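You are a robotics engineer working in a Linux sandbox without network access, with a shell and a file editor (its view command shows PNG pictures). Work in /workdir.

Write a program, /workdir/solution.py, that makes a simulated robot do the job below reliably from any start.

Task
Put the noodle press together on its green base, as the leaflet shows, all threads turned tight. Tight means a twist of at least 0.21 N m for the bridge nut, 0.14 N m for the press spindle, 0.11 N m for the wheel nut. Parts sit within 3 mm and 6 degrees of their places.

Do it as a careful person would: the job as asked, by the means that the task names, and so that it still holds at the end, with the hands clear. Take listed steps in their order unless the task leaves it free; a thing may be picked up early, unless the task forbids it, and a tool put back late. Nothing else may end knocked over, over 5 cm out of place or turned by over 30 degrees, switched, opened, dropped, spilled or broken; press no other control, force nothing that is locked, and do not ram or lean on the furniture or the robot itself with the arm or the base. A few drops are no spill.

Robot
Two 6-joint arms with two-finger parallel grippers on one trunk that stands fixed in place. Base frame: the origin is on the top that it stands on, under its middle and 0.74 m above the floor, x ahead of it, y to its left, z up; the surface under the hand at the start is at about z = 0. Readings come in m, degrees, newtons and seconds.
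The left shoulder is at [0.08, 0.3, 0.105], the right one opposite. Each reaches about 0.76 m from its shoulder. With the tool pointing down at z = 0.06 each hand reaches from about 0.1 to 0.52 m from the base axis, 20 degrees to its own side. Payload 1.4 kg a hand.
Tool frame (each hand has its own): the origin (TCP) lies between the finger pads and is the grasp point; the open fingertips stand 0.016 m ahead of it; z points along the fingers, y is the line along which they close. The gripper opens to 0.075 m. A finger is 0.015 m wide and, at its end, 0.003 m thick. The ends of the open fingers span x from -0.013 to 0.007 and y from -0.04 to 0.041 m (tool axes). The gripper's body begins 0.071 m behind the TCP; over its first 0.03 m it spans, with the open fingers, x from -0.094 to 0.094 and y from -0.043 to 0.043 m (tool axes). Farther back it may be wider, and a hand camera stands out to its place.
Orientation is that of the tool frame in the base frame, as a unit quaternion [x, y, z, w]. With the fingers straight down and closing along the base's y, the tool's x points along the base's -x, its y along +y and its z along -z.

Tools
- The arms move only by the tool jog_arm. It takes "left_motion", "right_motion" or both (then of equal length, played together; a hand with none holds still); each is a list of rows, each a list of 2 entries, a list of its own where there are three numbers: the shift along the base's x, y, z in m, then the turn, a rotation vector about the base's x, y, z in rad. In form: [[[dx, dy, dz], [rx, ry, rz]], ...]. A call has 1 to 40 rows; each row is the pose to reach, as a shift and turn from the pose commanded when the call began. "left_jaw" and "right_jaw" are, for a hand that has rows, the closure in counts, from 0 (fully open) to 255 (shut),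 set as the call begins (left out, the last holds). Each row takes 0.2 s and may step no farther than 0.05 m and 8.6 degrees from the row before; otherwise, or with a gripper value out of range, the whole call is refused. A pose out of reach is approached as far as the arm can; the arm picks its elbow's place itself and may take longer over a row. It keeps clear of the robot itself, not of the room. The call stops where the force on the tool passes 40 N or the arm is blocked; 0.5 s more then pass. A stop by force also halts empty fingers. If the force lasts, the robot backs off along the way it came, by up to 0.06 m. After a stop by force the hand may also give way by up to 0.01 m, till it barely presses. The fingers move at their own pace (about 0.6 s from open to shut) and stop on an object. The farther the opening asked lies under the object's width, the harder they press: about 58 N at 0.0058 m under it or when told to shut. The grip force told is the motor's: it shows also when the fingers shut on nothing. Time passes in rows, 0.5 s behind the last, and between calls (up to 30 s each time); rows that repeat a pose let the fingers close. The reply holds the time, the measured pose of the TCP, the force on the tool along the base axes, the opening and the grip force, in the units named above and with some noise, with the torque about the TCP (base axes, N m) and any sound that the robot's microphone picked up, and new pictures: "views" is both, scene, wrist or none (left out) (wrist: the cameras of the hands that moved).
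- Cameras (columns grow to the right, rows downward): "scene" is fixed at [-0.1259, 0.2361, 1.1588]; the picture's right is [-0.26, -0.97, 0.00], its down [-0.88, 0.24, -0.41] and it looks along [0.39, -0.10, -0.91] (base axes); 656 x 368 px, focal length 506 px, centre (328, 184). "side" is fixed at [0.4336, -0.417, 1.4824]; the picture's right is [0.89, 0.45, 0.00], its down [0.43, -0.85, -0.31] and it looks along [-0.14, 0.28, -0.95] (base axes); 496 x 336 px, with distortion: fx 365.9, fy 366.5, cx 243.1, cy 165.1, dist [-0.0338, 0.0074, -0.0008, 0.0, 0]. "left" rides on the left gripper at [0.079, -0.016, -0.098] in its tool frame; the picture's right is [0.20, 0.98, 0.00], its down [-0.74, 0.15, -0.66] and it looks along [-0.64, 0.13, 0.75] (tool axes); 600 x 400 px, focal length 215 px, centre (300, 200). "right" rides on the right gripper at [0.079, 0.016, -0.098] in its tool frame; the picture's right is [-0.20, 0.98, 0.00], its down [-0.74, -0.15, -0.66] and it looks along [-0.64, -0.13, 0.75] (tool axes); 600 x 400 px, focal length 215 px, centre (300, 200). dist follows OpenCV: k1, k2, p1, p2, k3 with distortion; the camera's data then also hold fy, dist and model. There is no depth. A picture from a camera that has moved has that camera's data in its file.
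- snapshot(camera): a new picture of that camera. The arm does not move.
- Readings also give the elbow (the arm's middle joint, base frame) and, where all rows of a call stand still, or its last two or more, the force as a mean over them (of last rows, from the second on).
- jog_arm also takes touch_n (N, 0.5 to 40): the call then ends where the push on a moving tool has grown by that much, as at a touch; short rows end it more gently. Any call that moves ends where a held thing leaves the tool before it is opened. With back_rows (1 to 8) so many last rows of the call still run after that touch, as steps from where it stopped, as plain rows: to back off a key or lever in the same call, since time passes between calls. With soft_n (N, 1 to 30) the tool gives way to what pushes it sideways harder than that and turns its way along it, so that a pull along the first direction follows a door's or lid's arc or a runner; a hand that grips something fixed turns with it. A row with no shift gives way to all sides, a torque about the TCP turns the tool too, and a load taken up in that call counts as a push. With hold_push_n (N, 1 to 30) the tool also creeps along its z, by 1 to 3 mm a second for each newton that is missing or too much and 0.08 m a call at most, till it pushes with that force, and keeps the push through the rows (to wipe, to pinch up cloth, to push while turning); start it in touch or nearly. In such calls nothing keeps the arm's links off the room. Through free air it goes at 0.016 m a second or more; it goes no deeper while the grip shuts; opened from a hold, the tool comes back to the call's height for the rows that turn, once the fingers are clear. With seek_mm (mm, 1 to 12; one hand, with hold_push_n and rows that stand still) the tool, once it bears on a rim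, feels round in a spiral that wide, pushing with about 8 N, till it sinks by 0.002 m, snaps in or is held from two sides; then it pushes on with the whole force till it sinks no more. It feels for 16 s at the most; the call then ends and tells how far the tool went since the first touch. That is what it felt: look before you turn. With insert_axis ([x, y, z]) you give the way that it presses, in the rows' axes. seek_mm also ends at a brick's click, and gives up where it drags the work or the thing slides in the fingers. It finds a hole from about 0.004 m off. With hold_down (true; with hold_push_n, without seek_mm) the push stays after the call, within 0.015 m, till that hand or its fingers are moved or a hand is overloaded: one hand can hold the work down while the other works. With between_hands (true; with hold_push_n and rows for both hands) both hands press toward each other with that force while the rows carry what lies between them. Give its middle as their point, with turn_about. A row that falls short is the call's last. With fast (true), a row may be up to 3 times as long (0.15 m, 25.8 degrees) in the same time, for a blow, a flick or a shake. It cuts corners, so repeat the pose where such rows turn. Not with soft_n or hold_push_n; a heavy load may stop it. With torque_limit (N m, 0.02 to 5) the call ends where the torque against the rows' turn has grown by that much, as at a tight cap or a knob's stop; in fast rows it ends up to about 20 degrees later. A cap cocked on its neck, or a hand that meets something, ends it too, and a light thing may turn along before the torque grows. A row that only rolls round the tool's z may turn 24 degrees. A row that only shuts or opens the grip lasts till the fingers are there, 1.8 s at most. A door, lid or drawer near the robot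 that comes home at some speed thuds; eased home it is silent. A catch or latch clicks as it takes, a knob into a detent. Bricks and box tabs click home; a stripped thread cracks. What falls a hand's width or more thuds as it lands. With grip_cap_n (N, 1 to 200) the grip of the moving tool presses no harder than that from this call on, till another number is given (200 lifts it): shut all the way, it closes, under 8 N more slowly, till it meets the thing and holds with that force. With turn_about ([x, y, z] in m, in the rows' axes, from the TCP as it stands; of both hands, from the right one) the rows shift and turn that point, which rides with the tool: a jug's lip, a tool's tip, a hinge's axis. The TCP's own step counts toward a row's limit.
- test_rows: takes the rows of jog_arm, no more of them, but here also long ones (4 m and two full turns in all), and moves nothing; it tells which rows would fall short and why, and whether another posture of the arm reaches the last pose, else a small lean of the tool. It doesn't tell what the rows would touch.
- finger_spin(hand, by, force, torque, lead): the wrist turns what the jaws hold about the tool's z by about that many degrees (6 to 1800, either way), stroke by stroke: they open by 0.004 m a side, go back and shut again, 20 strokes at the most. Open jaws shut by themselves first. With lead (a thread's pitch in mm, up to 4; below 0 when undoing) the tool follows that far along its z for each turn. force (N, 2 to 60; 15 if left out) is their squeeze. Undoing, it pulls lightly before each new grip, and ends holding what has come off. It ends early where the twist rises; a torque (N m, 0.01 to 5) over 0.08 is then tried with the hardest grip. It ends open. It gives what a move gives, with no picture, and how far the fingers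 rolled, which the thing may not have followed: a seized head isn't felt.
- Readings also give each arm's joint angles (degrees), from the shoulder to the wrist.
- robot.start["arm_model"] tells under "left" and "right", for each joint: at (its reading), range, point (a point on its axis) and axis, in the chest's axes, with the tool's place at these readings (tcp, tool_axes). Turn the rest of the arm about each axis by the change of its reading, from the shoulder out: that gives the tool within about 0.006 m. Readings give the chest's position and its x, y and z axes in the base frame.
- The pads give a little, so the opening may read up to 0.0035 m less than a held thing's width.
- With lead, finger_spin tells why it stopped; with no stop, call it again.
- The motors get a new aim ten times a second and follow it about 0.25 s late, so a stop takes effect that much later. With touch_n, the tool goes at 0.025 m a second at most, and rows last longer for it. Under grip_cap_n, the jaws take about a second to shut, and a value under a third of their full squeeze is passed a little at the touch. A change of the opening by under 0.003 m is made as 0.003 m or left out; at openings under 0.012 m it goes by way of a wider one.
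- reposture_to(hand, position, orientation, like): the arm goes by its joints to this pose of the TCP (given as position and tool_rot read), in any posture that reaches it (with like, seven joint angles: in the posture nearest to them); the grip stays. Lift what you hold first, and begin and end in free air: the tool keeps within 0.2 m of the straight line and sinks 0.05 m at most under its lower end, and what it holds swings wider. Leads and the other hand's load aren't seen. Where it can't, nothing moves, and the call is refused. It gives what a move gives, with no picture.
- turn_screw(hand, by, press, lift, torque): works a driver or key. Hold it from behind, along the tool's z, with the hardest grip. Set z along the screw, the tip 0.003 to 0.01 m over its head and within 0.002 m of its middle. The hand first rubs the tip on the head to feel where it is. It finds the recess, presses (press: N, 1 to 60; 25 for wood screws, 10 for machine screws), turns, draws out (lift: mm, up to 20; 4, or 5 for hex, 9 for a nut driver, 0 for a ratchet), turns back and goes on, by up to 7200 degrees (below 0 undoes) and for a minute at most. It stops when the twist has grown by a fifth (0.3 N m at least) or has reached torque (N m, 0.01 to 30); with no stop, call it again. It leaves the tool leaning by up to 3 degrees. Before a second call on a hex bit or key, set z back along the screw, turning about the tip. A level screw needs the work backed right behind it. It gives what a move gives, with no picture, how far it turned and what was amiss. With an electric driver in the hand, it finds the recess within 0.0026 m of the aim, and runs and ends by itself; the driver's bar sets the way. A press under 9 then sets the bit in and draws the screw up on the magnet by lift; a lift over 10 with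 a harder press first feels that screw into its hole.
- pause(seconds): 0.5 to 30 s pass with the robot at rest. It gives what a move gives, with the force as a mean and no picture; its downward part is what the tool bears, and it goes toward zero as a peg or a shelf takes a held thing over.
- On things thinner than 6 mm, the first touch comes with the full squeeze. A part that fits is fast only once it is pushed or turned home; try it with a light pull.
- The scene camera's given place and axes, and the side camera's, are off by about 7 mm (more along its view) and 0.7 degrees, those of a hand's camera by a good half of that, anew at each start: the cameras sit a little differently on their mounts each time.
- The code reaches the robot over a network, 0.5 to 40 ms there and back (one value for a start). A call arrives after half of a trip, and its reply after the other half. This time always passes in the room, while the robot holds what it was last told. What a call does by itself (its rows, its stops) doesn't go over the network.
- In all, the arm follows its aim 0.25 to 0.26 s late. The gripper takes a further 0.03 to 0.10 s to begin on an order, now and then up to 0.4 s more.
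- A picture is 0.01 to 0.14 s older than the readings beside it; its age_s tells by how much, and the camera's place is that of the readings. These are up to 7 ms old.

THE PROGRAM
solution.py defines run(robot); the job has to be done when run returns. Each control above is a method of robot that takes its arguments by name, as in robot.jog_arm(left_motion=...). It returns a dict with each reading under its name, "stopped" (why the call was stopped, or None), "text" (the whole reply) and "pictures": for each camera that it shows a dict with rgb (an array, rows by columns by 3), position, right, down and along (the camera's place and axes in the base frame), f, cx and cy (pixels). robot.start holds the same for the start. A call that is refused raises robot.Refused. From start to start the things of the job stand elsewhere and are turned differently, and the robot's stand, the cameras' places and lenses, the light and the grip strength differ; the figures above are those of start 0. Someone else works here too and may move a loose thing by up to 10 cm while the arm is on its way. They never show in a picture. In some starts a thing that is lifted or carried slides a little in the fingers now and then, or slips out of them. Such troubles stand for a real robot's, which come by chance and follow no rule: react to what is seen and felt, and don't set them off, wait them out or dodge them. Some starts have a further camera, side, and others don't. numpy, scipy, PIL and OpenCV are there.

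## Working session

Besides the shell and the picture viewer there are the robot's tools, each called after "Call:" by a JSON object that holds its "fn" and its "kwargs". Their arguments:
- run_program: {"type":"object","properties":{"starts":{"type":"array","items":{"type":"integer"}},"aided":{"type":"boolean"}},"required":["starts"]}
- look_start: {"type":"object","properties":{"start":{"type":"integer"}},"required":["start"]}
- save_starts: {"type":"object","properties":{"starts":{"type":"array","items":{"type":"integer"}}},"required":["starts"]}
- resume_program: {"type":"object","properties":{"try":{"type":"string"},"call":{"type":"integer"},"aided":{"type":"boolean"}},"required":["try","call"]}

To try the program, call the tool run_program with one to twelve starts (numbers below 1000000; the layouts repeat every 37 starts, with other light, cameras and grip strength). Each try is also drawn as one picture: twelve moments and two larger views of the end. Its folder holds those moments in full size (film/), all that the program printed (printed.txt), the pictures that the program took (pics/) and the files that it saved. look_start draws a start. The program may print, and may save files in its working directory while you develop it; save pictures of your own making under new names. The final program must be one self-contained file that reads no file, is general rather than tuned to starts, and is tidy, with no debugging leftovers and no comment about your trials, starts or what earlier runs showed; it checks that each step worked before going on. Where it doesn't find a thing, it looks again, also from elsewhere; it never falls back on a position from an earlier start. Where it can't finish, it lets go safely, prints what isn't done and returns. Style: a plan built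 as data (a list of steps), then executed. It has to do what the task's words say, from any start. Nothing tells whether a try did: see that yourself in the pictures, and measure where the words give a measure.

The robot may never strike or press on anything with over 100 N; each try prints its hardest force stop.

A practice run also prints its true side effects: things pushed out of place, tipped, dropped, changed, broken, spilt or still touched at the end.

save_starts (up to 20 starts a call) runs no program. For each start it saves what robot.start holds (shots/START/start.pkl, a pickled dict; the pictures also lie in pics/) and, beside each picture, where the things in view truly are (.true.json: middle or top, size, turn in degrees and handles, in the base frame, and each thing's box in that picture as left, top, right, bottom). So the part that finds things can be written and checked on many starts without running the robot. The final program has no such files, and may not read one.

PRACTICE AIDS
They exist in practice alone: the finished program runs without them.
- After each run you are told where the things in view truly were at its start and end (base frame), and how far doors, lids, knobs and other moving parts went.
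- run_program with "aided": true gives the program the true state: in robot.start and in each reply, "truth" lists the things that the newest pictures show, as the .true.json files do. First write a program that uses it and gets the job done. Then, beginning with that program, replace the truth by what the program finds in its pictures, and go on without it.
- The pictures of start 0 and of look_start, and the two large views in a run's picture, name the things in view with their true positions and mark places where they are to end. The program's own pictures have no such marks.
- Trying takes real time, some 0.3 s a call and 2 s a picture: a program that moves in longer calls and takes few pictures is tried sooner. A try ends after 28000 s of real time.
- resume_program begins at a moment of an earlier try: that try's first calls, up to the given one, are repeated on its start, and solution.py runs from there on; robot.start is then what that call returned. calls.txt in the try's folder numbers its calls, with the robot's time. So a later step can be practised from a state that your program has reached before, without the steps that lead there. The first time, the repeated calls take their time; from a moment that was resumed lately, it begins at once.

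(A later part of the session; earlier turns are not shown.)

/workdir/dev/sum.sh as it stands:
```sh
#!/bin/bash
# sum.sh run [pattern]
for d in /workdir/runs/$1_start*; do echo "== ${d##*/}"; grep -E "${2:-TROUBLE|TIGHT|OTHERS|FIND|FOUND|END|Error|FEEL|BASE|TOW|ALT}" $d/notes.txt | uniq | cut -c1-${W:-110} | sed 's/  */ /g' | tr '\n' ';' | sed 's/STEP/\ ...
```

Call:
{"fn": "run_program", "kwargs": {"starts": [62,63,66,67,69,72,73,37,38,39,40,41], "aided": true}}

```text
start 62: the program ran to its end; ended at 2166 s after 881 calls; force stops 0; side effects: none; picture: runs/034_start62/film.png
truly, at the start (base frame, m): drip pan middle [0.175, -0.045, 0.009], turned 23.0 degrees; noodle sieve middle [0.25, 0.16, 0.013], turned 37.0 degrees; barrel yoke middle [0.194, 0.356, 0.008], turned 94.0 degrees; noodle die middle [0.194, -0.203, 0.007], turned -102.0 degrees; dough barrel middle [0.376, -0.224, 0.03], turned 173.0 degrees; wooden plunger middle [0.162, -0.41, 0.04], turned 99.0 degrees; thrust pad middle [0.454, -0.578, 0.009], turned 82.0 degrees; press bridge middle [0.554, 0.17, 0.012], turned 11.0 degrees; short pillar middle [0.541, -0.407, 0.028], turned 49.0 degrees; tall pillar middle [0.482, -0.152, 0.05], turned -92.0 degrees; short pillar middle [0.311, -0.291, 0.028], turned -149.0 degrees; tall pillar middle [0.446, -0.274, 0.05], turned -79.0 degrees; hand wheel middle [0.467, 0.414, 0.006], turned -39.0 degrees; bridge nut middle [0.326, -0.446, 0.01], turned -26.0 degrees; bridge nut middle [0.334, -0.357, 0.01], turned 150.0 degrees; press spindle middle [0.393, -0.351, 0.013], turned 98.0 degrees
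truly, at the end (base frame, m): drip pan middle [0.361, -0.05, 0.027], turned -9.0 degrees; noodle sieve middle [0.36, -0.05, 0.034], turned 31.0 degrees; barrel yoke middle [0.36, -0.051, 0.081], turned 90.0 degrees; noodle die middle [0.36, -0.05, 0.09], turned -83.0 degrees; dough barrel middle [0.361, -0.05, 0.116], turned 173.0 degrees; wooden plunger middle [0.361, -0.049, 0.126], turned 136.0 degrees; thrust pad middle [0.36, -0.049, 0.167], turned 144.0 degrees; press bridge middle [0.36, -0.049, 0.195], turned -91.0 degrees; short pillar middle [0.36, -0.132, 0.045], turned 67.0 degrees; tall pillar middle [0.36, 0.033, 0.133], turned -72.0 degrees; short pillar middle [0.36, 0.032, 0.045], turned -117.0 degrees; tall pillar middle [0.36, -0.132, 0.133], turned -49.0 degrees; hand wheel middle [0.36, -0.05, 0.231], turned -134.0 degrees; bridge nut middle [0.36, -0.132, 0.207], turned 71.0 degrees; bridge nut middle [0.36, 0.032, 0.207], turned -110.0 degrees; press spindle middle [0.36, -0.049, 0.212], turned -80.0 degrees

start 63: the program ran to its end; ended at 2305 s after 936 calls; force stops 0; side effects: none; picture: runs/034_start63/film.png
truly, at the start (base frame, m): drip pan middle [0.237, 0.451, 0.009], turned -97.0 degrees; noodle sieve middle [0.089, 0.479, 0.013], turned 179.0 degrees; barrel yoke middle [0.445, 0.513, 0.008], turned -118.0 degrees; noodle die middle [0.305, 0.084, 0.007], turned -18.0 degrees; dough barrel middle [0.209, 0.144, 0.03], turned -76.0 degrees; wooden plunger middle [0.272, -0.2, 0.04], turned 3.0 degrees; thrust pad middle [0.392, -0.046, 0.009], turned -25.0 degrees; press bridge middle [0.494, 0.287, 0.012], turned -72.0 degrees; short pillar middle [0.209, 0.335, 0.028], turned 107.0 degrees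; tall pillar middle [0.463, 0.15, 0.05], turned -89.0 degrees; short pillar middle [0.252, -0.112, 0.028], turned -51.0 degrees; tall pillar middle [0.434, 0.069, 0.05], turned -81.0 degrees; hand wheel middle [0.33, 0.689, 0.006], turned 89.0 degrees; bridge nut middle [0.374, -0.11, 0.01], turned 102.0 degrees; bridge nut middle [0.129, 0.048, 0.01], turned -123.0 degrees; press spindle middle [0.509, 0.114, 0.013], turned -88.0 degrees
truly, at the end (base frame, m): drip pan middle [0.361, 0.25, 0.027], turned -156.0 degrees; noodle sieve middle [0.361, 0.25, 0.034], turned 82.0 degrees; barrel yoke middle [0.361, 0.251, 0.081], turned 90.0 degrees; noodle die middle [0.361, 0.25, 0.09], turned 20.0 degrees; dough barrel middle [0.361, 0.249, 0.116], turned -58.0 degrees; wooden plunger middle [0.361, 0.249, 0.126], turned 59.0 degrees; thrust pad middle [0.36, 0.25, 0.167], turned -5.0 degrees; press bridge middle [0.36, 0.249, 0.195], turned -90.0 degrees; short pillar middle [0.361, 0.332, 0.045], turned 27.0 degrees; tall pillar middle [0.361, 0.332, 0.133], turned 9.0 degrees; short pillar middle [0.36, 0.168, 0.045], turned -12.0 degrees; tall pillar middle [0.36, 0.168, 0.133], turned -92.0 degrees; hand wheel middle [0.36, 0.249, 0.231], turned 88.0 degrees; bridge nut middle [0.36, 0.168, 0.207], turned 163.0 degrees; bridge nut middle [0.36, 0.332, 0.207], turned 26.0 degrees; press spindle middle [0.36, 0.249, 0.212], turned -164.0 degrees

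start 66: the program ran to its end; ended at 1134 s after 569 calls; force stops 0; side effects: none; picture: runs/034_start66/film.png
truly, at the start (base frame, m): drip pan middle [0.125, 0.056, 0.009], turned 85.0 degrees; noodle sieve middle [0.192, 0.231, 0.013], turned -121.0 degrees; barrel yoke middle [0.392, 0.232, 0.008], turned -82.0 degrees; noodle die middle [0.301, -0.266, 0.007], turned 129.0 degrees; dough barrel middle [0.204, -0.135, 0.03], turned 167.0 degrees; wooden plunger middle [0.303, -0.47, 0.04], turned -42.0 degrees; thrust pad middle [0.322, -0.361, 0.009], turned 32.0 degrees; press bridge middle [0.545, 0.245, 0.012], turned 102.0 degrees; short pillar middle [0.127, -0.051, 0.028], turned 70.0 degrees; tall pillar middle [0.394, -0.253, 0.05], turned -95.0 degrees; short pillar middle [0.48, -0.134, 0.028], turned -152.0 degrees; tall pillar middle [0.467, -0.225, 0.05], turned -77.0 degrees; hand wheel middle [0.5, 0.469, 0.006], turned 109.0 degrees; bridge nut middle [0.508, -0.307, 0.01], turned -160.0 degrees; bridge nut middle [0.125, -0.231, 0.01], turned 142.0 degrees; press spindle middle [0.438, -0.459, 0.013], turned 174.0 degrees
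truly, at the end (base frame, m): drip pan middle [0.36, -0.051, 0.027], turned 43.0 degrees; noodle sieve middle [0.36, -0.052, 0.034], turned -86.0 degrees; barrel yoke middle [0.392, 0.232, 0.008], turned -82.0 degrees; noodle die middle [0.301, -0.266, 0.007], turned 129.0 degrees; dough barrel middle [0.204, -0.135, 0.03], turned 167.0 degrees; wooden plunger middle [0.303, -0.47, 0.04], turned -42.0 degrees; thrust pad middle [0.322, -0.361, 0.009], turned 32.0 degrees; press bridge middle [0.545, 0.245, 0.012], turned 102.0 degrees; short pillar middle [0.36, -0.133, 0.046], turned 96.0 degrees; tall pillar middle [0.394, -0.253, 0.05], turned -95.0 degrees; short pillar middle [0.36, 0.033, 0.046], turned -131.0 degrees; tall pillar middle [0.467, -0.225, 0.05], turned -77.0 degrees; hand wheel middle [0.5, 0.469, 0.006], turned 109.0 degrees; bridge nut middle [0.508, -0.307, 0.01], turned -160.0 degrees; bridge nut middle [0.125, -0.231, 0.01], turned 142.0 degrees; press spindle middle [0.438, -0.459, 0.013], turned 174.0 degrees

start 67: the program ran to its end; ended at 2335 s after 961 calls; force stops 0; side effects: none; picture: runs/034_start67/film.png
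truly, at the start (base frame, m): drip pan middle [0.154, 0.001, 0.009], turned 73.0 degrees; noodle sieve middle [0.429, 0.095, 0.013], turned 129.0 degrees; barrel yoke middle [0.546, 0.312, 0.008], turned 92.0 degrees; noodle die middle [0.067, -0.494, 0.007], turned -168.0 degrees; dough barrel middle [0.27, -0.365, 0.03], turned -99.0 degrees; wooden plunger middle [0.172, -0.402, 0.04], turned -20.0 degrees; thrust pad middle [0.297, -0.545, 0.009], turned 45.0 degrees; press bridge middle [0.38, 0.211, 0.012], turned -177.0 degrees; short pillar middle [0.499, -0.041, 0.028], turned 118.0 degrees; tall pillar middle [0.483, -0.273, 0.05], turned -59.0 degrees; short pillar middle [0.284, -0.451, 0.028], turned 160.0 degrees; tall pillar middle [0.365, -0.447, 0.05], turned -62.0 degrees; hand wheel middle [0.349, 0.381, 0.006], turned -96.0 degrees; bridge nut middle [0.545, -0.627, 0.01], turned 105.0 degrees; bridge nut middle [0.179, -0.246, 0.01], turned 160.0 degrees; press spindle middle [0.321, -0.651, 0.013], turned -173.0 degrees
truly, at the end (base frame, m): drip pan middle [0.361, -0.15, 0.027], turned 41.0 degrees; noodle sieve middle [0.362, -0.15, 0.034], turned 85.0 degrees; barrel yoke middle [0.36, -0.149, 0.081], turned 90.0 degrees; noodle die middle [0.361, -0.15, 0.09], turned -51.0 degrees; dough barrel middle [0.361, -0.151, 0.116], turned -51.0 degrees; wooden plunger middle [0.362, -0.151, 0.126], turned 99.0 degrees; thrust pad middle [0.361, -0.151, 0.167], turned 108.0 degrees; press bridge middle [0.359, -0.151, 0.195], turned 90.0 degrees; short pillar middle [0.36, -0.068, 0.045], turned 106.0 degrees; tall pillar middle [0.361, -0.068, 0.133], turned -41.0 degrees; short pillar middle [0.36, -0.232, 0.045], turned -137.0 degrees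; tall pillar middle [0.359, -0.232, 0.133], turned -25.0 degrees; hand wheel middle [0.359, -0.151, 0.231], turned -109.0 degrees; bridge nut middle [0.36, -0.232, 0.207], turned -174.0 degrees; bridge nut middle [0.36, -0.068, 0.207], turned -105.0 degrees; press spindle middle [0.359, -0.151, 0.212], turned -59.0 degrees

start 69: the program ran to its end; ended at 2173 s after 846 calls; force stops 0; side effects: none; picture: runs/034_start69/film.png
truly, at the start (base frame, m): drip pan middle [0.22, -0.013, 0.009], turned -138.0 degrees; noodle sieve middle [0.124, 0.154, 0.013], turned 64.0 degrees; barrel yoke middle [0.38, 0.03, 0.008], turned -95.0 degrees; noodle die middle [0.181, -0.139, 0.007], turned 114.0 degrees; dough barrel middle [0.474, -0.759, 0.03], turned -146.0 degrees; wooden plunger middle [0.307, -0.41, 0.04], turned 161.0 degrees; thrust pad middle [0.234, -0.689, 0.009], turned -161.0 degrees; press bridge middle [0.48, -0.077, 0.012], turned -97.0 degrees; short pillar middle [0.3, -0.478, 0.028], turned 84.0 degrees; tall pillar middle [0.492, -0.361, 0.05], turned -103.0 degrees; short pillar middle [0.187, -0.246, 0.028], turned -70.0 degrees; tall pillar middle [0.427, -0.439, 0.05], turned -109.0 degrees; hand wheel middle [0.426, 0.215, 0.006], turned 77.0 degrees; bridge nut middle [0.584, -0.482, 0.01], turned -76.0 degrees; bridge nut middle [0.046, -0.524, 0.01], turned -149.0 degrees; press spindle middle [0.38, -0.606, 0.013], turned -100.0 degrees
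truly, at the end (base frame, m): drip pan middle [0.361, -0.251, 0.027], turned 84.0 degrees; noodle sieve middle [0.361, -0.25, 0.034], turned 55.0 degrees; barrel yoke middle [0.36, -0.251, 0.081], turned -90.0 degrees; noodle die middle [0.36, -0.25, 0.09], turned 82.0 degrees; dough barrel middle [0.361, -0.25, 0.116], turned -96.0 degrees; wooden plunger middle [0.361, -0.25, 0.126], turned -161.0 degrees; thrust pad middle [0.361, -0.251, 0.167], turned -99.0 degrees; press bridge middle [0.359, -0.25, 0.195], turned -90.0 degrees; tall pillar middle [0.36, -0.167, 0.133], turned -113.0 degrees; short pillar middle [0.36, -0.168, 0.045], turned -62.0 degrees; tall pillar middle [0.36, -0.331, 0.133], turned -109.0 degrees; hand wheel middle [0.359, -0.25, 0.231], turned 54.0 degrees; bridge nut middle [0.36, -0.168, 0.207], turned 6.0 degrees; bridge nut middle [0.36, -0.332, 0.207], turned 35.0 degrees; press spindle middle [0.359, -0.25, 0.212], turned -114.0 degrees; wheel nut middle [0.359, -0.25, 0.245], turned -38.0 degrees

start 72: the program ran to its end; ended at 2274 s after 940 calls; force stops 0; side effects: none; picture: runs/034_start72/film.png
truly, at the start (base frame, m): drip pan middle [0.139, -0.09, 0.009], turned 60.0 degrees; noodle sieve middle [0.21, 0.083, 0.013], turned 146.0 degrees; barrel yoke middle [0.393, -0.008, 0.008], turned -83.0 degrees; noodle die middle [0.179, -0.384, 0.007], turned 41.0 degrees; dough barrel middle [0.096, -0.536, 0.03], turned -23.0 degrees; wooden plunger middle [0.187, -0.222, 0.04], turned -53.0 degrees; thrust pad middle [0.293, -0.441, 0.009], turned -60.0 degrees; press bridge middle [0.529, -0.005, 0.012], turned 56.0 degrees; short pillar middle [0.327, -0.578, 0.028], turned -78.0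 degrees; tall pillar middle [0.332, -0.392, 0.05], turned -87.0 degrees; short pillar middle [0.267, -0.721, 0.028], turned -5.0 degrees; tall pillar middle [0.469, -0.426, 0.05], turned -59.0 degrees; hand wheel middle [0.53, 0.181, 0.006], turned 29.0 degrees; bridge nut middle [0.274, -0.6, 0.01], turned 17.0 degrees; bridge nut middle [0.461, -0.683, 0.01], turned 15.0 degrees; press spindle middle [0.319, -0.672, 0.013], turned 170.0 degrees
truly, at the end (base frame, m): drip pan middle [0.36, -0.249, 0.027], turned 27.0 degrees; noodle sieve middle [0.361, -0.249, 0.034], turned 118.0 degrees; barrel yoke middle [0.36, -0.25, 0.081], turned -90.0 degrees; noodle die middle [0.36, -0.25, 0.09], turned 20.0 degrees; dough barrel middle [0.359, -0.25, 0.116], turned 48.0 degrees; wooden plunger middle [0.36, -0.25, 0.126], turned -48.0 degrees; thrust pad middle [0.36, -0.251, 0.167], turned -36.0 degrees; press bridge middle [0.359, -0.25, 0.195], turned 90.0 degrees; short pillar middle [0.361, -0.168, 0.045], turned -10.0 degrees; tall pillar middle [0.361, -0.168, 0.133], turned -49.0 degrees; short pillar middle [0.36, -0.332, 0.045], turned 45.0 degrees; tall pillar middle [0.36, -0.332, 0.133], turned -70.0 degrees; hand wheel middle [0.359, -0.25, 0.231], turned 46.0 degrees; bridge nut middle [0.36, -0.168, 0.207], turned 136.0 degrees; bridge nut middle [0.36, -0.332, 0.207], turned 83.0 degrees; press spindle middle [0.359, -0.25, 0.212], turned -82.0 degrees

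start 73: the program ran to its end; ended at 1619 s after 811 calls; force stops 0; side effects: none; picture: runs/034_start73/film.png
truly, at the start (base frame, m): drip pan middle [0.166, -0.093, 0.009], turned 98.0 degrees; noodle sieve middle [0.254, 0.061, 0.013], turned 95.0 degrees; barrel yoke middle [0.405, 0.028, 0.008], turned 65.0 degrees; noodle die middle [0.174, -0.392, 0.007], turned -88.0 degrees; dough barrel middle [0.368, -0.658, 0.03], turned 36.0 degrees; wooden plunger middle [0.404, -0.746, 0.04], turned -107.0 degrees; thrust pad middle [0.335, -0.442, 0.009], turned 83.0 degrees; press bridge middle [0.55, -0.062, 0.012], turned 81.0 degrees; short pillar middle [0.392, -0.571, 0.028], turned 93.0 degrees; tall pillar middle [0.573, -0.297, 0.05], turned -55.0 degrees; short pillar middle [0.154, -0.25, 0.028], turned -52.0 degrees; tall pillar middle [0.475, -0.378, 0.05], turned -78.0 degrees; hand wheel middle [0.469, 0.232, 0.006], turned 180.0 degrees; bridge nut middle [0.47, -0.285, 0.01], turned 117.0 degrees; bridge nut middle [0.113, -0.577, 0.01], turned 178.0 degrees; press spindle middle [0.524, -0.486, 0.013], turned -34.0 degrees
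truly, at the end (base frame, m): drip pan middle [0.361, -0.25, 0.027], turned -39.0 degrees; noodle sieve middle [0.361, -0.25, 0.034], turned 77.0 degrees; barrel yoke middle [0.36, -0.251, 0.081], turned 90.0 degrees; noodle die middle [0.36, -0.251, 0.09], turned -108.0 degrees; dough barrel middle [0.36, -0.25, 0.116], turned 86.0 degrees; wooden plunger middle [0.36, -0.25, 0.126], turned -48.0 degrees; thrust pad middle [0.36, -0.251, 0.167], turned 113.0 degrees; press bridge middle [0.55, -0.062, 0.012], turned 81.0 degrees; short pillar middle [0.361, -0.332, 0.046], turned 124.0 degrees; tall pillar middle [0.573, -0.297, 0.05], turned -55.0 degrees; short pillar middle [0.36, -0.169, 0.046], turned 28.0 degrees; tall pillar middle [0.36, -0.167, 0.133], turned -80.0 degrees; hand wheel middle [0.469, 0.232, 0.006], turned 180.0 degrees; bridge nut middle [0.47, -0.285, 0.01], turned 117.0 degrees; bridge nut middle [0.113, -0.577, 0.01], turned 178.0 degrees; press spindle middle [0.524, -0.486, 0.013], turned -34.0 degrees

start 37: the program ran to its end; ended at 2230 s after 903 calls; force stops 0; side effects: none; picture: runs/034_start37/film.png
truly, at the start (base frame, m): drip pan middle [0.304, 0.275, 0.009], turned 25.0 degrees; noodle sieve middle [0.206, 0.447, 0.013], turned -155.0 degrees; barrel yoke middle [0.443, 0.292, 0.008], turned -87.0 degrees; noodle die middle [0.074, -0.165, 0.007], turned -35.0 degrees; dough barrel middle [0.33, -0.222, 0.03], turned 107.0 degrees; wooden plunger middle [0.403, -0.358, 0.04], turned -112.0 degrees; thrust pad middle [0.479, 0.019, 0.009], turned -75.0 degrees; press bridge middle [0.562, 0.441, 0.012], turned 86.0 degrees; short pillar middle [0.238, 0.049, 0.028], turned 26.0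 degrees; tall pillar middle [0.404, -0.146, 0.05], turned -67.0 degrees; short pillar middle [0.192, 0.15, 0.028], turned -34.0 degrees; tall pillar middle [0.488, -0.184, 0.05], turned -98.0 degrees; hand wheel middle [0.453, 0.463, 0.006], turned -85.0 degrees; bridge nut middle [0.562, -0.225, 0.01], turned 114.0 degrees; bridge nut middle [0.302, -0.34, 0.01], turned -99.0 degrees; press spindle middle [0.614, -0.33, 0.013], turned -3.0 degrees
truly, at the end (base frame, m): drip pan middle [0.359, 0.05, 0.027], turned -106.0 degrees; noodle sieve middle [0.36, 0.05, 0.034], turned 135.0 degrees; barrel yoke middle [0.361, 0.049, 0.081], turned -90.0 degrees; noodle die middle [0.36, 0.05, 0.09], turned 84.0 degrees; dough barrel middle [0.36, 0.05, 0.116], turned 154.0 degrees; wooden plunger middle [0.36, 0.05, 0.126], turned -75.0 degrees; thrust pad middle [0.36, 0.051, 0.167], turned -33.0 degrees; press bridge middle [0.359, 0.05, 0.195], turned 90.0 degrees; short pillar middle [0.361, 0.132, 0.045], turned 35.0 degrees; tall pillar middle [0.361, 0.132, 0.133], turned -58.0 degrees; short pillar middle [0.36, -0.032, 0.045], turned -63.0 degrees; tall pillar middle [0.36, -0.032, 0.133], turned -68.0 degrees; hand wheel middle [0.359, 0.05, 0.231], turned -119.0 degrees; bridge nut middle [0.36, 0.132, 0.207], turned -168.0 degrees; bridge nut middle [0.36, -0.032, 0.207], turned -19.0 degrees; press spindle middle [0.359, 0.05, 0.212], turned -128.0 degrees

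start 38: the program ran to its end; ended at 1962 s after 856 calls; force stops 0; side effects: none; picture: runs/034_start38/film.png
truly, at the start (base frame, m): drip pan middle [0.155, 0.016, 0.009], turned 103.0 degrees; noodle sieve middle [0.332, 0.026, 0.013], turned 1.0 degrees; barrel yoke middle [0.311, 0.166, 0.008], turned 176.0 degrees; noodle die middle [0.218, -0.339, 0.007], turned -172.0 degrees; dough barrel middle [0.179, -0.153, 0.03], turned 72.0 degrees; wooden plunger middle [0.398, -0.624, 0.04], turned 86.0 degrees; thrust pad middle [0.474, -0.571, 0.009], turned 92.0 degrees; press bridge middle [0.554, 0.165, 0.012], turned 2.0 degrees; short pillar middle [0.516, -0.277, 0.028], turned -69.0 degrees; tall pillar middle [0.465, -0.223, 0.05], turned -72.0 degrees; short pillar middle [0.511, -0.123, 0.028], turned -124.0 degrees; tall pillar middle [0.351, -0.307, 0.05], turned -75.0 degrees; hand wheel middle [0.336, 0.37, 0.006], turned 153.0 degrees; bridge nut middle [0.352, -0.516, 0.01], turned 26.0 degrees; bridge nut middle [0.222, -0.403, 0.01], turned -14.0 degrees; press spindle middle [0.367, -0.379, 0.013], turned 111.0 degrees
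truly, at the end (base frame, m): drip pan middle [0.359, -0.15, 0.027], turned 70.0 degrees; noodle sieve middle [0.359, -0.151, 0.034], turned -19.0 degrees; barrel yoke middle [0.361, -0.151, 0.081], turned 90.0 degrees; noodle die middle [0.36, -0.151, 0.09], turned -100.0 degrees; dough barrel middle [0.36, -0.151, 0.116], turned 57.0 degrees; wooden plunger middle [0.361, -0.15, 0.126], turned 146.0 degrees; thrust pad middle [0.36, -0.15, 0.167], turned 144.0 degrees; press bridge middle [0.359, -0.151, 0.195], turned -90.0 degrees; short pillar middle [0.36, -0.232, 0.045], turned -90.0 degrees; tall pillar middle [0.361, -0.068, 0.133], turned -113.0 degrees; short pillar middle [0.361, -0.069, 0.045], turned -105.0 degrees; tall pillar middle [0.36, -0.232, 0.133], turned -65.0 degrees; hand wheel middle [0.359, -0.151, 0.231], turned 118.0 degrees; bridge nut middle [0.36, -0.232, 0.207], turned 111.0 degrees; bridge nut middle [0.36, -0.068, 0.207], turned 120.0 degrees; press spindle middle [0.359, -0.151, 0.212], turned -109.0 degrees

start 39: the program ran to its end; ended at 2650 s after 1119 calls; force stops 0; side effects: none; picture: runs/034_start39/film.png
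truly, at the start (base frame, m): drip pan middle [0.142, 0.469, 0.009], turned -127.0 degrees; noodle sieve middle [0.545, 0.664, 0.013], turned 168.0 degrees; barrel yoke middle [0.395, 0.49, 0.008], turned -61.0 degrees; noodle die middle [0.11, 0.167, 0.007], turned 7.0 degrees; dough barrel middle [0.098, 0.005, 0.03], turned 176.0 degrees; wooden plunger middle [0.464, -0.179, 0.04], turned -6.0 degrees; thrust pad middle [0.426, 0.004, 0.009], turned -48.0 degrees; press bridge middle [0.577, 0.487, 0.012], turned -61.0 degrees; short pillar middle [0.255, 0.373, 0.028], turned -107.0 degrees; tall pillar middle [0.375, 0.075, 0.05], turned -127.0 degrees; short pillar middle [0.192, 0.201, 0.028], turned -6.0 degrees; tall pillar middle [0.379, -0.006, 0.05], turned -91.0 degrees; hand wheel middle [0.339, 0.701, 0.006], turned 0.0 degrees; bridge nut middle [0.473, 0.219, 0.01], turned 73.0 degrees; bridge nut middle [0.428, -0.306, 0.01], turned 56.0 degrees; press spindle middle [0.478, 0.121, 0.013], turned 72.0 degrees
truly, at the end (base frame, m): drip pan middle [0.359, 0.249, 0.027], turned -127.0 degrees; noodle sieve middle [0.358, 0.25, 0.034], turned 104.0 degrees; barrel yoke middle [0.36, 0.25, 0.081], turned -90.0 degrees; noodle die middle [0.36, 0.251, 0.09], turned 37.0 degrees; dough barrel middle [0.361, 0.25, 0.116], turned -15.0 degrees; wooden plunger middle [0.362, 0.25, 0.126], turned 32.0 degrees; thrust pad middle [0.361, 0.25, 0.167], turned 33.0 degrees; press bridge middle [0.36, 0.249, 0.195], turned -90.0 degrees; short pillar middle [0.361, 0.331, 0.045], turned -146.0 degrees; tall pillar middle [0.36, 0.333, 0.133], turned -106.0 degrees; short pillar middle [0.36, 0.168, 0.045], turned -14.0 degrees; tall pillar middle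 [0.36, 0.168, 0.133], turned -70.0 degrees; hand wheel middle [0.36, 0.249, 0.231], turned -41.0 degrees; bridge nut middle [0.36, 0.332, 0.207], turned -70.0 degrees; bridge nut middle [0.36, 0.168, 0.207], turned 95.0 degrees; press spindle middle [0.36, 0.249, 0.212], turned -151.0 degrees

start 40: the program ran to its end; ended at 2222 s after 895 calls; force stops 0; side effects: none; picture: runs/034_start40/film.png
truly, at the start (base frame, m): drip pan middle [0.164, 0.414, 0.009], turned 7.0 degrees; noodle sieve middle [0.2, 0.666, 0.013], turned 20.0 degrees; barrel yoke middle [0.364, 0.481, 0.008], turned -87.0 degrees; noodle die middle [0.138, 0.154, 0.007], turned 158.0 degrees; dough barrel middle [0.098, -0.064, 0.03], turned -70.0 degrees; wooden plunger middle [0.614, -0.148, 0.04], turned 41.0 degrees; thrust pad middle [0.274, -0.128, 0.009], turned 84.0 degrees; press bridge middle [0.498, 0.526, 0.012], turned 97.0 degrees; short pillar middle [0.236, -0.065, 0.028], turned -7.0 degrees; tall pillar middle [0.34, 0.072, 0.05], turned -87.0 degrees; short pillar middle [0.109, -0.166, 0.028], turned 101.0 degrees; tall pillar middle [0.483, 0.089, 0.05], turned -93.0 degrees; hand wheel middle [0.459, 0.738, 0.006], turned -140.0 degrees; bridge nut middle [0.225, 0.133, 0.01], turned 115.0 degrees; bridge nut middle [0.338, -0.146, 0.01], turned -64.0 degrees; press spindle middle [0.391, 0.067, 0.013], turned 76.0 degrees
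truly, at the end (base frame, m): drip pan middle [0.36, 0.249, 0.027], turned 5.0 degrees; noodle sieve middle [0.361, 0.25, 0.034], turned -82.0 degrees; barrel yoke middle [0.36, 0.249, 0.081], turned -90.0 degrees; noodle die middle [0.36, 0.25, 0.09], turned -172.0 degrees; dough barrel middle [0.361, 0.251, 0.116], turned 49.0 degrees; wooden plunger middle [0.361, 0.251, 0.126], turned 74.0 degrees; thrust pad middle [0.361, 0.25, 0.167], turned 125.0 degrees; press bridge middle [0.36, 0.25, 0.195], turned 90.0 degrees; short pillar middle [0.361, 0.332, 0.045], turned 63.0 degrees; tall pillar middle [0.36, 0.332, 0.133], turned -47.0 degrees; short pillar middle [0.36, 0.168, 0.045], turned -165.0 degrees; tall pillar middle [0.36, 0.167, 0.133], turned -111.0 degrees; hand wheel middle [0.36, 0.25, 0.231], turned 126.0 degrees; bridge nut middle [0.36, 0.332, 0.207], turned -126.0 degrees; bridge nut middle [0.36, 0.168, 0.207], turned 18.0 degrees; press spindle middle [0.36, 0.25, 0.212], turned -119.0 degrees

start 41: the program ran to its end; ended at 2113 s after 856 calls; force stops 0; side effects: none; picture: runs/034_start41/film.png
truly, at the start (base frame, m): drip pan middle [0.179, -0.045, 0.009], turned -95.0 degrees; noodle sieve middle [0.154, 0.465, 0.013], turned -11.0 degrees; barrel yoke middle [0.395, 0.247, 0.008], turned -17.0 degrees; noodle die middle [0.201, 0.091, 0.007], turned -37.0 degrees; dough barrel middle [0.326, -0.196, 0.03], turned 130.0 degrees; wooden plunger middle [0.249, -0.386, 0.04], turned 163.0 degrees; thrust pad middle [0.236, -0.202, 0.009], turned 137.0 degrees; press bridge middle [0.253, 0.35, 0.012], turned 173.0 degrees; short pillar middle [0.503, -0.171, 0.028], turned 101.0 degrees; tall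 pillar middle [0.403, -0.092, 0.05], turned -94.0 degrees; short pillar middle [0.413, -0.465, 0.028], turned -79.0 degrees; tall pillar middle [0.49, -0.101, 0.05], turned -122.0 degrees; hand wheel middle [0.48, 0.408, 0.006], turned 100.0 degrees; bridge nut middle [0.304, -0.111, 0.01], turned 82.0 degrees; bridge nut middle [0.54, -0.402, 0.01], turned -176.0 degrees; press spindle middle [0.153, -0.173, 0.013], turned 173.0 degrees
truly, at the end (base frame, m): drip pan middle [0.36, 0.049, 0.027], turned -57.0 degrees; noodle sieve middle [0.359, 0.05, 0.034], turned -89.0 degrees; barrel yoke middle [0.361, 0.051, 0.081], turned -90.0 degrees; noodle die middle [0.36, 0.05, 0.09], turned 24.0 degrees; dough barrel middle [0.36, 0.05, 0.116], turned 179.0 degrees; wooden plunger middle [0.361, 0.05, 0.126], turned -100.0 degrees; thrust pad middle [0.36, 0.051, 0.167], turned 157.0 degrees; press bridge middle [0.36, 0.051, 0.195], turned 90.0 degrees; short pillar middle [0.361, 0.132, 0.045], turned 122.0 degrees; tall pillar middle [0.361, 0.132, 0.133], turned -94.0 degrees; short pillar middle [0.36, -0.032, 0.045], turned 2.0 degrees; tall pillar middle [0.36, -0.032, 0.133], turned -112.0 degrees; hand wheel middle [0.36, 0.051, 0.231], turned 69.0 degrees; bridge nut middle [0.36, 0.132, 0.207], turned 158.0 degrees; bridge nut middle [0.36, -0.032, 0.207], turned -80.0 degrees; press spindle middle [0.36, 0.051, 0.212], turned -65.0 degrees
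```

```bash
cd /workdir; W=110 dev/sum.sh 034 "TROUBLE|FIND|Error|TOW"; awk '/STEP 4 /{f=1} f' runs/034_start66/notes.txt | cut -c1-170 | head -30; echo; head -3 runs/034_start66/notes.txt;  head -3 runs/034_start73/notes.txt; awk '/STEP 10 /{f=1} f' runs/034_start73/notes.txt | cut -c1-170 | head -30
```

```text
== 034_start37
TROUBLE drip pan: it isn't where it was;TROUBLE press spindle: it isn't where it was;
== 034_start38
TROUBLE press bridge: it can't be set down as it is held;TROUBLE hand wheel: it isn't where it was;TROUBLE hand wheel: it doesn't go in;TROUBLE wheel nut: neither hand can take it;TROUBLE Stopped: the wheel nut could not be fitted. Not done: wheel nut.;
== 034_start39
TROUBLE short pillar: it can't be set down as it is held;TROUBLE dough barrel: the fingers didn't get it;TROUBLE bridge nut: the thread has not caught;TROUBLE bridge nut: it doesn't sit in its place;718 FIND;TROUBLE hand wheel: it isn't where it was;TROUBLE hand wheel: it slipped out of the fingers;
== 034_start40

== 034_start41

== 034_start62
TROUBLE hand wheel: it isn't where it was;
== 034_start63
TROUBLE drip pan: it isn't where it was;TROUBLE press spindle: it doesn't sit in its place;
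== 034_start66
168 FIND;TROUBLE barrel yoke: it is nowhere to be seen;209 FIND;TROUBLE barrel yoke: it is nowhere to be seen;249 FIND;TROUBLE barrel yoke: it is nowhere to be seen;289 FIND;TROUBLE barrel yoke: it is nowhere to be seen;329 FIND;TROUBLE barrel yoke: it is nowhere to be seen;369 FIND;TROUBLE barrel yoke: it is nowhere to be seen;409 FIND;TROUBLE barrel yoke: it is nowhere to be seen;449 FIND;TROUBLE barrel yoke: it is nowhere to be seen;489 FIND;TROUBLE barrel yoke: it is nowhere to be seen;529 FIND;TROUBLE barrel yoke: it is nowhere to be seen;TROUBLE Stopped: the barrel yoke could not be fitted. Not done: barrel yoke, noodle die, dough barrel, wooden;
== 034_start67
TROUBLE dough barrel: it slipped out of the fingers;294 FIND;TROUBLE bridge nut: the arm was stopped on its way;
== 034_start69
TROUBLE short pillar: it can't be set down as it is held;
== 034_start72
TROUBLE thrust pad: it slipped out of the fingers;297 FIND;TROUBLE bridge nut: it slipped out of the fingers;525 FIND;TROUBLE hand wheel: it isn't where it was;TROUBLE hand wheel: it slipped out of the fingers;784 FIND;TROUBLE hand wheel: it isn't where it was;
== 034_start73
TROUBLE noodle sieve: it isn't where it was;382 FIND;TROUBLE tall pillar: it isn't where it was;433 FIND;TROUBLE tall pillar: it is nowhere to be seen;475 FIND;TROUBLE tall pillar: it is nowhere to be seen;517 FIND;TROUBLE tall pillar: it is nowhere to be seen;559 FIND;TROUBLE tall pillar: it is nowhere to be seen;601 FIND;TROUBLE tall pillar: it is nowhere to be seen;643 FIND;TROUBLE tall pillar: it is nowhere to be seen;685 FIND;TROUBLE tall pillar: it is nowhere to be seen;727 FIND;TROUBLE tall pillar: it is nowhere to be seen;769 FIND;TROUBLE tall pillar: it is nowhere to be seen;TROUBLE Stopped: the tall pillar could not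 be fitted. Not done: tall pillar, press bridge, bridge nut, bridge;
STEP 4 barrel yoke
168 FIND
168 STATE find t=305
171 look l sup -1.00 base 0.74 [0. 0. 0. 0. 0. 0.] 
174 look r sup -1.00 base 0.85 [0. 0. 0. 0. 0. 0.] 
209 look rrrrrrllllllss sup -1.00 base 0.89 [0. 0. 0. 0. 0. 0.] 
TROUBLE barrel yoke: it is nowhere to be seen
209 FIND
209 STATE find t=386
211 look l sup -1.00 base 0.78 [0. 0. 0. 0. 0. 0.] 
214 look r sup -1.00 base 0.85 [0. 0. 0. 0. 0. 0.] 
249 look rrrrrrllllllss sup -1.00 base 0.89 [0. 0. 0. 0. 0. 0.] 
TROUBLE barrel yoke: it is nowhere to be seen
249 FIND
249 STATE find t=469
251 look l sup -1.00 base 0.78 [0. 0. 0. 0. 0. 0.] 
254 look r sup -1.00 base 0.84 [0. 0. 0. 0. 0. 0.] 
289 look rrrrrrllllllss sup -1.00 base 0.90 [0. 0. 0. 0. 0. 0.] 
TROUBLE barrel yoke: it is nowhere to be seen
289 FIND
289 STATE find t=552
291 look l sup -1.00 base 0.77 [0. 0. 0. 0. 0. 0.] 
294 look r sup -1.00 base 0.87 [0. 0. 0. 0. 0. 0.] 
329 look rrrrrrllllllss sup -1.00 base 0.90 [0. 0. 0. 0. 0. 0.] 
TROUBLE barrel yoke: it is nowhere to be seen
329 FIND
329 STATE find t=635
331 look l sup -1.00 base 0.80 [0. 0. 0. 0. 0. 0.] 
334 look r sup -1.00 base 0.84 [0. 0. 0. 0. 0. 0.] 
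369 look rrrrrrllllllss sup -1.00 base 0.90 [0. 0. 0. 0. 0. 0.] 

lost ['barrel yoke']
37 STATE survey t=73
STEP 0 drip pan
lost ['tall pillar']
37 STATE survey t=73
STEP 0 drip pan
STEP 10 tall pillar
382 FIND
382 STATE find t=630
385 look l sup -1.00 base 0.77 [0. 0. 0. 0. 0. 0.] 
388 look r sup -1.00 base -1.00 [0. 0. 0. 0. 0. 0.] 
423 look rrrrrrllllllss sup -1.00 base 0.92 [0. 0. 0. 0. 0. 0.] 
425 look l sup 0.05 base -1.00 [0. 0. 0. 0. 0. 0.] 
428 look l sup 0.04 base -1.00 [0. 0. 0. 0. 0. 0.] 
428 FOUND [0.037 0.902 0.05 ] [-0.  0.  1.] [([0.573, -0.297, 0.05], 0, [0.0, 0.1], -55.0), ([0.36, -0.167, 0.133], 0, [0.083, 0.183], -80.0)]
429 choose left 55 [0.3 0.2]
432 look l sup 0.00 base -1.00 [0. 0. 0. 0. 0. 0.] 
TROUBLE tall pillar: it isn't where it was
433 FIND
433 STATE find t=744
435 look l sup -1.00 base -1.00 [0. 0. 0. 0. 0. 0.] 
439 look r sup -1.00 base -1.00 [0. 0. 0. 0. 0. 0.] 
475 look rrrrrrllllllss sup -1.00 base 0.92 [ 0.2 -0.1 -0.   0.  -0.   0. ] 
TROUBLE tall pillar: it is nowhere to be seen
475 FIND
475 STATE find t=830
477 look l sup -1.00 base -1.00 [0. 0. 0. 0. 0. 0.] 
481 look r sup -1.00 base -1.00 [0. 0. 0. 0. 0. 0.] 
517 look rrrrrrllllllss sup -1.00 base 0.93 [ 0.1  0.  -0.   0.  -0.   0. ] 
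TROUBLE tall pillar: it is nowhere to be seen
517 FIND
517 STATE find t=928
519 look l sup -1.00 base -1.00 [0. 0. 0. 0. 0. 0.] 
523 look r sup -1.00 base -1.00 [0. 0. 0. 0. 0. 0.] 
559 look rrrrrrllllllss sup -1.00 base 0.92 [ 0.1 -0.  -0.   0.  -0.   0. ] 
TROUBLE tall pillar: it is nowhere to be seen
```

```bash
cd /workdir/dev; export OMP_NUM_THREADS=1; python lk.py 1 3 034.66:171 174 034.73:385 388 425 428; sed -n '1,255p' ../src/40_find.py
```

```text
# ---------------------------------------------------------------- finding things

Sighting = namedtuple("Sighting", "view kind pixel point pose overlap")
STOCK = {"base": 1, "barrel yoke": 1, "press bridge": 1, "hand wheel": 1, "dough barrel": 1, "noodle die": 1,
         "wooden plunger": 1, "wooden block": 1, "tall pillar": 2, "short pillar": 2, "wheel nut": 1,
         "bridge nut": 2, "thrust pad": 1, "noodle sieve": 1, "drip pan": 1, "press spindle": 1}
LYING = {"press spindle"}
TUMBLING = {"short pillar", "tall pillar", "noodle die", "dough barrel", "wooden plunger", "thrust pad", "bridge nut", "wheel nut"}
# Openings that tell one end of a thing from the other: their radius, and whether they are in its top.
MARKS = {"wooden plunger": (0.0105, True), "bridge nut": (0.004, False), "wheel nut": (0.0035, False)}


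def paints_of(kind):
    return frozenset(piece.colour for piece in SHAPES[kind]) - UNPAINTED


def piece_corners(piece):
    angles = np.arange(16) * np.pi / 8
    rim = (np.array([(1, 1), (1, -1), (-1, 1), (-1, -1)]) * piece.half if piece.half
           else piece.radius * np.c_[np.cos(angles), np.sin(angles)]) + [piece.x, 0]
    return np.vstack([np.c_[rim, np.full(len(rim), height)] for height in (piece.low, piece.high)])


@lru_cache(None)
def corners_of(kind):
    """Points that span a thing's painted pieces."""
    return np.vstack([piece_corners(piece) for piece in SHAPES[kind] if piece.colour in paints_of(kind)])


def blobs(view, paints):
    """Convex outlines of the patches of some colours that the view shows whole."""
    smooth = cv2.GaussianBlur(view.rgb, (0, 0), 0.7)
    mask = ((sum(likeness(colour, smooth) for colour in paints) > 0.5) & (view.open > 1.5)).astype(np.uint8)
    mask = cv2.morphologyEx(mask, cv2.MORPH_CLOSE, np.ones((3, 3), np.uint8))
    outlines = []
    for contour in cv2.findContours(mask, cv2.RETR_EXTERNAL, cv2.CHAIN_APPROX_NONE)[0]:
        if cv2.contourArea(contour) > 12 and view.is_open(contour[:, 0], 2.9).mean() > 0.85:
            outlines.append(cv2.convexHull(np.float32(contour + [[0.5, -0.4], [-0.4, 0.5], [1.4, 0.5], [0.5, 1.4]]).reshape(-1, 2)))
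    return outlines


def centroid(outline):
    moments = cv2.moments(outline)
    return np.array([moments["m10"], moments["m01"]]) / max(moments["m00"], 1e-9)


def on_plane(camera, rays, height):
    """Where rays (camera's frame) meet a level plane."""
    rays = rays @ np.swapaxes(camera[..., :3, :3], -1, -2)
    eye = camera[..., None, :3, 3]
    return eye + rays * ((height - eye[..., 2]) / np.minimum(rays[..., 2], -1e-3))[..., None]


@lru_cache(None)
def attitudes(kind):
    """The ways to rest on the table, centred on the origin: upright and on the side."""
    piece = max(SHAPES[kind], key=lambda piece: piece.half[1] if piece.half else piece.radius)
    heights = np.array([height_of(kind) / 2, piece.half[1] if piece.half else piece.radius])
    return shift(z=heights) @ turn(0, np.array([0, 90]) * DEG) @ shift(z=-heights[0])


def explain(view, camera, outline, kind):
    """The sighting that takes a patch for a thing which stands on the table, if it can be there."""
    corners, pixel = corners_of(kind), centroid(outline)
    height = corners[:, 2].max() / 2
    spot = on_plane(camera, view.rays(pixel[None]), height)[0]
    if length(spot[:2] - [0.35, 0]) > 0.9 or length(spot - camera[:3, 3]) > 3 * camera[2, 3]:
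        return None
    pose = shift(*spot[:2])
    if has_heading(kind, pose):
        _, sides, angle = cv2.minAreaRect(np.float32(on_plane(camera, view.rays(outline[:, 0]), height)[:, :2]))
        pose = pose @ turn(2, (angle + 90 * (sides[0] < sides[1])) * DEG)
    for _ in range(2):
        drawn = cv2.convexHull(np.float32(view.project(carry(inverse(camera) @ pose, corners))))
        pose[:3, 3] += spot - on_plane(camera, view.rays(centroid(drawn)[None]), height)[0]
    shared = cv2.intersectConvexConvex(outline, drawn)[0]
    overlap = shared / (cv2.contourArea(outline) + cv2.contourArea(drawn) - shared)
    return Sighting(view, kind, pixel, carry(inverse(pose), spot[None])[0], pose, overlap)


def sightings(world, view, kinds, least_overlap):
    """Every way to explain one of the view's patches as a thing standing on the table."""
    camera = world.camera_at(view)[0]
    found = [explain(view, camera, outline, kind) for paints in dict.fromkeys(filter(None, map(paints_of, kinds)))
             for outline, kind in product(blobs(view, paints), kinds) if paints_of(kind) == paints]
    return [sighting for sighting in found if sighting and sighting.overlap > least_overlap]


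def guess_wrist(world, hand, own, others):
    """Sets an arm's errors to the wrist offsets under which the sightings agree best."""
    offsets = np.mgrid[-10:10.1:1.0, -7:7.1:1.0, -10.5:10.6:1.5].reshape(3, -1).T * DEG
    doubt = arm_doubt(hand)
    errors = offsets @ np.linalg.solve(doubt[3:6, 3:6], doubt[3:6])
    cameras = {view: true_links(hand, view.stances[hand].q, errors)[-1] @ world.mount(hand)
               for view in {sighting.view for sighting in own}}
    spots = [on_plane(cameras[s.view], s.view.rays(s.pixel[None]), s.point[2])[:, 0] for s in own]
    spots += [carry(s.pose, s.point[None]) for s in others]
    score = -0.1 * ((offsets / ARM_SPREAD[3:6]) ** 2).sum(1)
    for (i, first), (j, second) in product(enumerate(own), enumerate(own + others)):
        if i < j and first.kind == second.kind and first.view is not second.view:
            score += first.overlap * second.overlap / (1 + (length(spots[i] - spots[j]) / 0.015) ** 2)
    world.belief.mean[world.belief.index["arm", hand]] = errors[score.argmax()]


def agreeing_groups(found, radius):
    """Groups of sightings of one thing, the best first; a patch counts only once."""
    groups = []
    while found:
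        spots, kinds = np.array([s.pose[:2, 3] for s in found]), np.array([s.kind for s in found])
        closeness = np.maximum(1 - (length(spots[:, None] - spots) / radius) ** 2, 0) * (kinds[:, None] == kinds)
        best = closeness[np.argmax(closeness @ np.array([s.overlap for s in found]) ** 4)]
        groups.append([s for s, close in zip(found, best) if close > 0])
        used = {(s.view, tuple(s.pixel)) for s in groups[-1]}
        found = [s for s in found if (s.view, tuple(s.pixel)) not in used]
    return groups


def missing(world, kind):
    return sum(thing.kind == kind for thing in world.things) < STOCK[kind]


def has_room(world, kind, pose, but=None):
    return all(piece_distance(piece, middle_of(kind, inverse(world.pose(thing)) @ pose)) > 0.008
               and not (piece.bore and length((world.pose(thing) - pose)[:3, 3]) < 0.02)
               for thing in world.present if thing is not but for piece in SHAPES[thing.kind])


def has_heading(kind, pose):
    return SHAPES[kind][0].half or abs(pose[2, 2]) < 0.5


def resting_spread(kind, pose, millimetres, degrees):
    return spread_of([millimetres, millimetres, 0.05], [0.03, 0.03, degrees if has_heading(kind, pose) else 0.03])


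def map_table(world, views):
    """Calibrates the arms and finds the coloured things, all from a round of views."""
    for hand in SIDE:
        world.fit_mount([view for view in views if view.camera == hand])
    start = world.belief.mean.copy()
    found = {view: sightings(world, view, STOCK, 0.55) for view in views}
    trusted = set(world.mounts) - set(SIDE)
    for hand in 2 * sorted(SIDE, key=lambda hand: -sum(len(found[view]) for view in views if view.camera == hand)):
        guess_wrist(world, hand, [s for view in views if view.camera == hand for s in found[view]],
                    [s for view in views if view.camera in trusted - {hand} for s in found[view]])
        found.update({view: sightings(world, view, STOCK, 0.62) for view in views if view.camera == hand})
        trusted.add(hand)
    matches = []
    groups = agreeing_groups([s for view in views for s in found[view]], 0.03)
    for group in sorted(groups, key=lambda group: colour_of(group[0].kind) != "green"):
        kind = group[0].kind
        if len(group) >= 3 and missing(world, kind) and has_room(world, kind, group[0].pose):
            pose = max(group, key=lambda s: s.overlap).pose
            thing = world.add(kind, pose, resting_spread(kind, pose, 30, 4))
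            matches += [Match(s.view, thing, np.tile(s.point, (2, 1)), np.eye(2), s.pixel, np.full(2, 0.04)) for s in group]
    prior = world.prior()
    prior[0][:len(start)] = start
    world.adjust(prior, matches, 5.0)
    world.fit(views, prior=prior)


def backward(pose):
    """The base's frame, turned so that its x points to the back of the table."""
    return pose @ turn(2, np.pi / 2 * np.sign(pose[0, 1]))


def find_leaflet(world, views, base):
    """The leaflet leans behind the base; it is where the views show dense print."""
    behind = backward(world.pose(base))
    back, aside, yaw = np.mgrid[0.15:0.31:0.008, -0.16:0.161:0.01, -16:16.1:2].reshape(3, -1)
    poses = behind @ shift(back, aside, 0.004) @ turn(2, yaw * DEG) @ turn(1, -60 * DEG)
    face = [(up, side, 0) for up in (0.03, 0.1, 0.17, 0.24) for side in (-0.185, -0.09, 0, 0.09, 0.185)]
    frame = [(-0.02, side, 0) for _, side, _ in face[:5]] + [(up, side, 0) for up, _, _ in face[::5] for side in (-0.23, 0.23)]
    score = 0.0
    for view in views:
        grey = view.rgb.mean(2)
        ink = cv2.morphologyEx(grey, cv2.MORPH_BLACKHAT, np.ones((7, 7), np.uint8)) > 0.2
        ink = cv2.morphologyEx(np.float32(ink), cv2.MORPH_CLOSE, np.ones((15, 15), np.uint8))
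        pixels = view.project(carry(inverse(world.camera_at(view)[0]) @ poses, np.array(face + frame)))
        shown = view.is_open(pixels)
        score = score + ((sample(cv2.GaussianBlur(ink, (0, 0), 3), pixels) - 0.3) * shown) @ np.r_[np.ones(len(face)), -np.ones(len(frame))]
    return world.add("leaflet", poses[score.argmax()], spread_of(1, 1))


GRID = 2 * MM
TABLE = np.array([(-0.02, -0.9), (0.9, 0.9)])


def floor_height(world, spots):
    """How high what lies at these spots (x, y) rests: on the table or on the base's plate."""
    plate, base = SHAPES["base"][0], world.pose(world.the("base"))
    return plate.high * (np.abs((spots - base[:2, 3]) @ base[:2, :2]) < plate.half).all(-1)


def unexplained(world, view, camera, kind):
    """Pixels that may show a lost thing: not the gripper or a known thing nor, for bare steel, anything colourful."""
    rgb, painted = cv2.blur(view.rgb, (5, 5)), bool(paints_of(kind))
    taken = np.uint8((rgb.min(2) < 0.72 * rgb.max(2)) & (not painted) | (view.open < 2))
    for thing in world.present:
        for piece in SHAPES[thing.kind]:
            corners = carry(inverse(camera) @ world.thing_at(thing, view.stances)[0], piece_corners(piece))
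            if (corners[:, 2] > 0.02).any() and not (painted and piece is SHAPES["base"][0]):
                cv2.fillConvexPoly(taken, cv2.convexHull(np.int32(view.project(corners[corners[:, 2] > 0.02]))), 1)
    return np.float32(1 - cv2.dilate(taken, np.ones((3, 3) if painted else (7, 7), np.uint8)))


def telltale(colour, view, pixels):
    """What gives a material away at a grid of pixels: bright ridges, edges or its paint.

    An edge is a complex number whose angle is twice that of its normal.
    """
    if colour == "rim":
        raised = cv2.morphologyEx(cv2.GaussianBlur(view.rgb.mean(2), (0, 0), 0.6), cv2.MORPH_TOPHAT, np.ones((5, 5), np.uint8))
        return sample(raised**2 / (raised**2 + 0.05**2), pixels)
    if colour == "steel":
        slopes = np.gradient(cv2.GaussianBlur(sample(view.rgb.mean(2), pixels), (0, 0), 0.6))
        slope = slopes[0] + 1j * slopes[1]
        return slope**2 / (np.abs(slope) ** 2 + 0.04**2)
    return likeness(colour, sample(cv2.GaussianBlur(view.rgb, (0, 0), 0.7), pixels))


def level_map(world, views, spots, kind):
    """What gives a kind of thing away, averaged over the views on a grid of spots."""
    total, weights = 0.0, 1.0
    for view in views:
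        camera = world.camera_at(view)[0]
        seen = carry(inverse(camera), spots)
        pixels = view.project(seen)
        coarse = spots[::4, ::4]
        hidden = balls_hide(world.robot_balls(view), camera[:3, 3], coarse.reshape(-1, 3)).reshape(coarse.shape[:2])
        weight = (sample(unexplained(world, view, camera, kind), pixels) * cv2.resize(np.float32(~hidden), spots.shape[1::-1])
                  * (seen[..., 2] > 0.02) * (view.focal[0] / 200) * camera[2, 3] ** 2 / length(seen) ** 3)
        total, weights = total + weight * telltale(colour_of(kind), view, pixels), weights + weight
    return total / weights


def template(kind, pose, height):
    """The pattern that a thing with this pose leaves on a level map at that height."""
    x, y = np.mgrid[-36:37, -36:37] * GRID
    if colour_of(kind) == "rim":
        off = (np.hypot(x, y) - (SHAPES[kind][0].radius + SHAPES[kind][0].bore) / 2) / (2.5 * MM)
        ring = (1 - off**2) * np.exp(-off**2 / 2)
        return ring / ring.clip(0).sum()
    local = carry(inverse(pose), np.dstack([x, y, 0 * x + height]))
    away = np.min([piece_distance(piece, local) for piece in SHAPES[kind]], 0)
    inside = ramp(away, GRID / 2, -GRID / 2)
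    if colour_of(kind) == "steel":
        slopes = np.gradient(cv2.GaussianBlur(inside, (0, 0), 0.8))
        edge = (slopes[0] + 1j * slopes[1]) ** 2
        return (edge - gaussian_filter(edge, 8)) / np.abs(edge).sum()
    border = (away < 0.008 + min(height, SHAPES[kind][0].radius) / 2) - inside
    return gaussian_filter(inside / inside.sum() - 0.6 * border / border.sum(), 0.3 * SHAPES[kind][0].radius / GRID)
```

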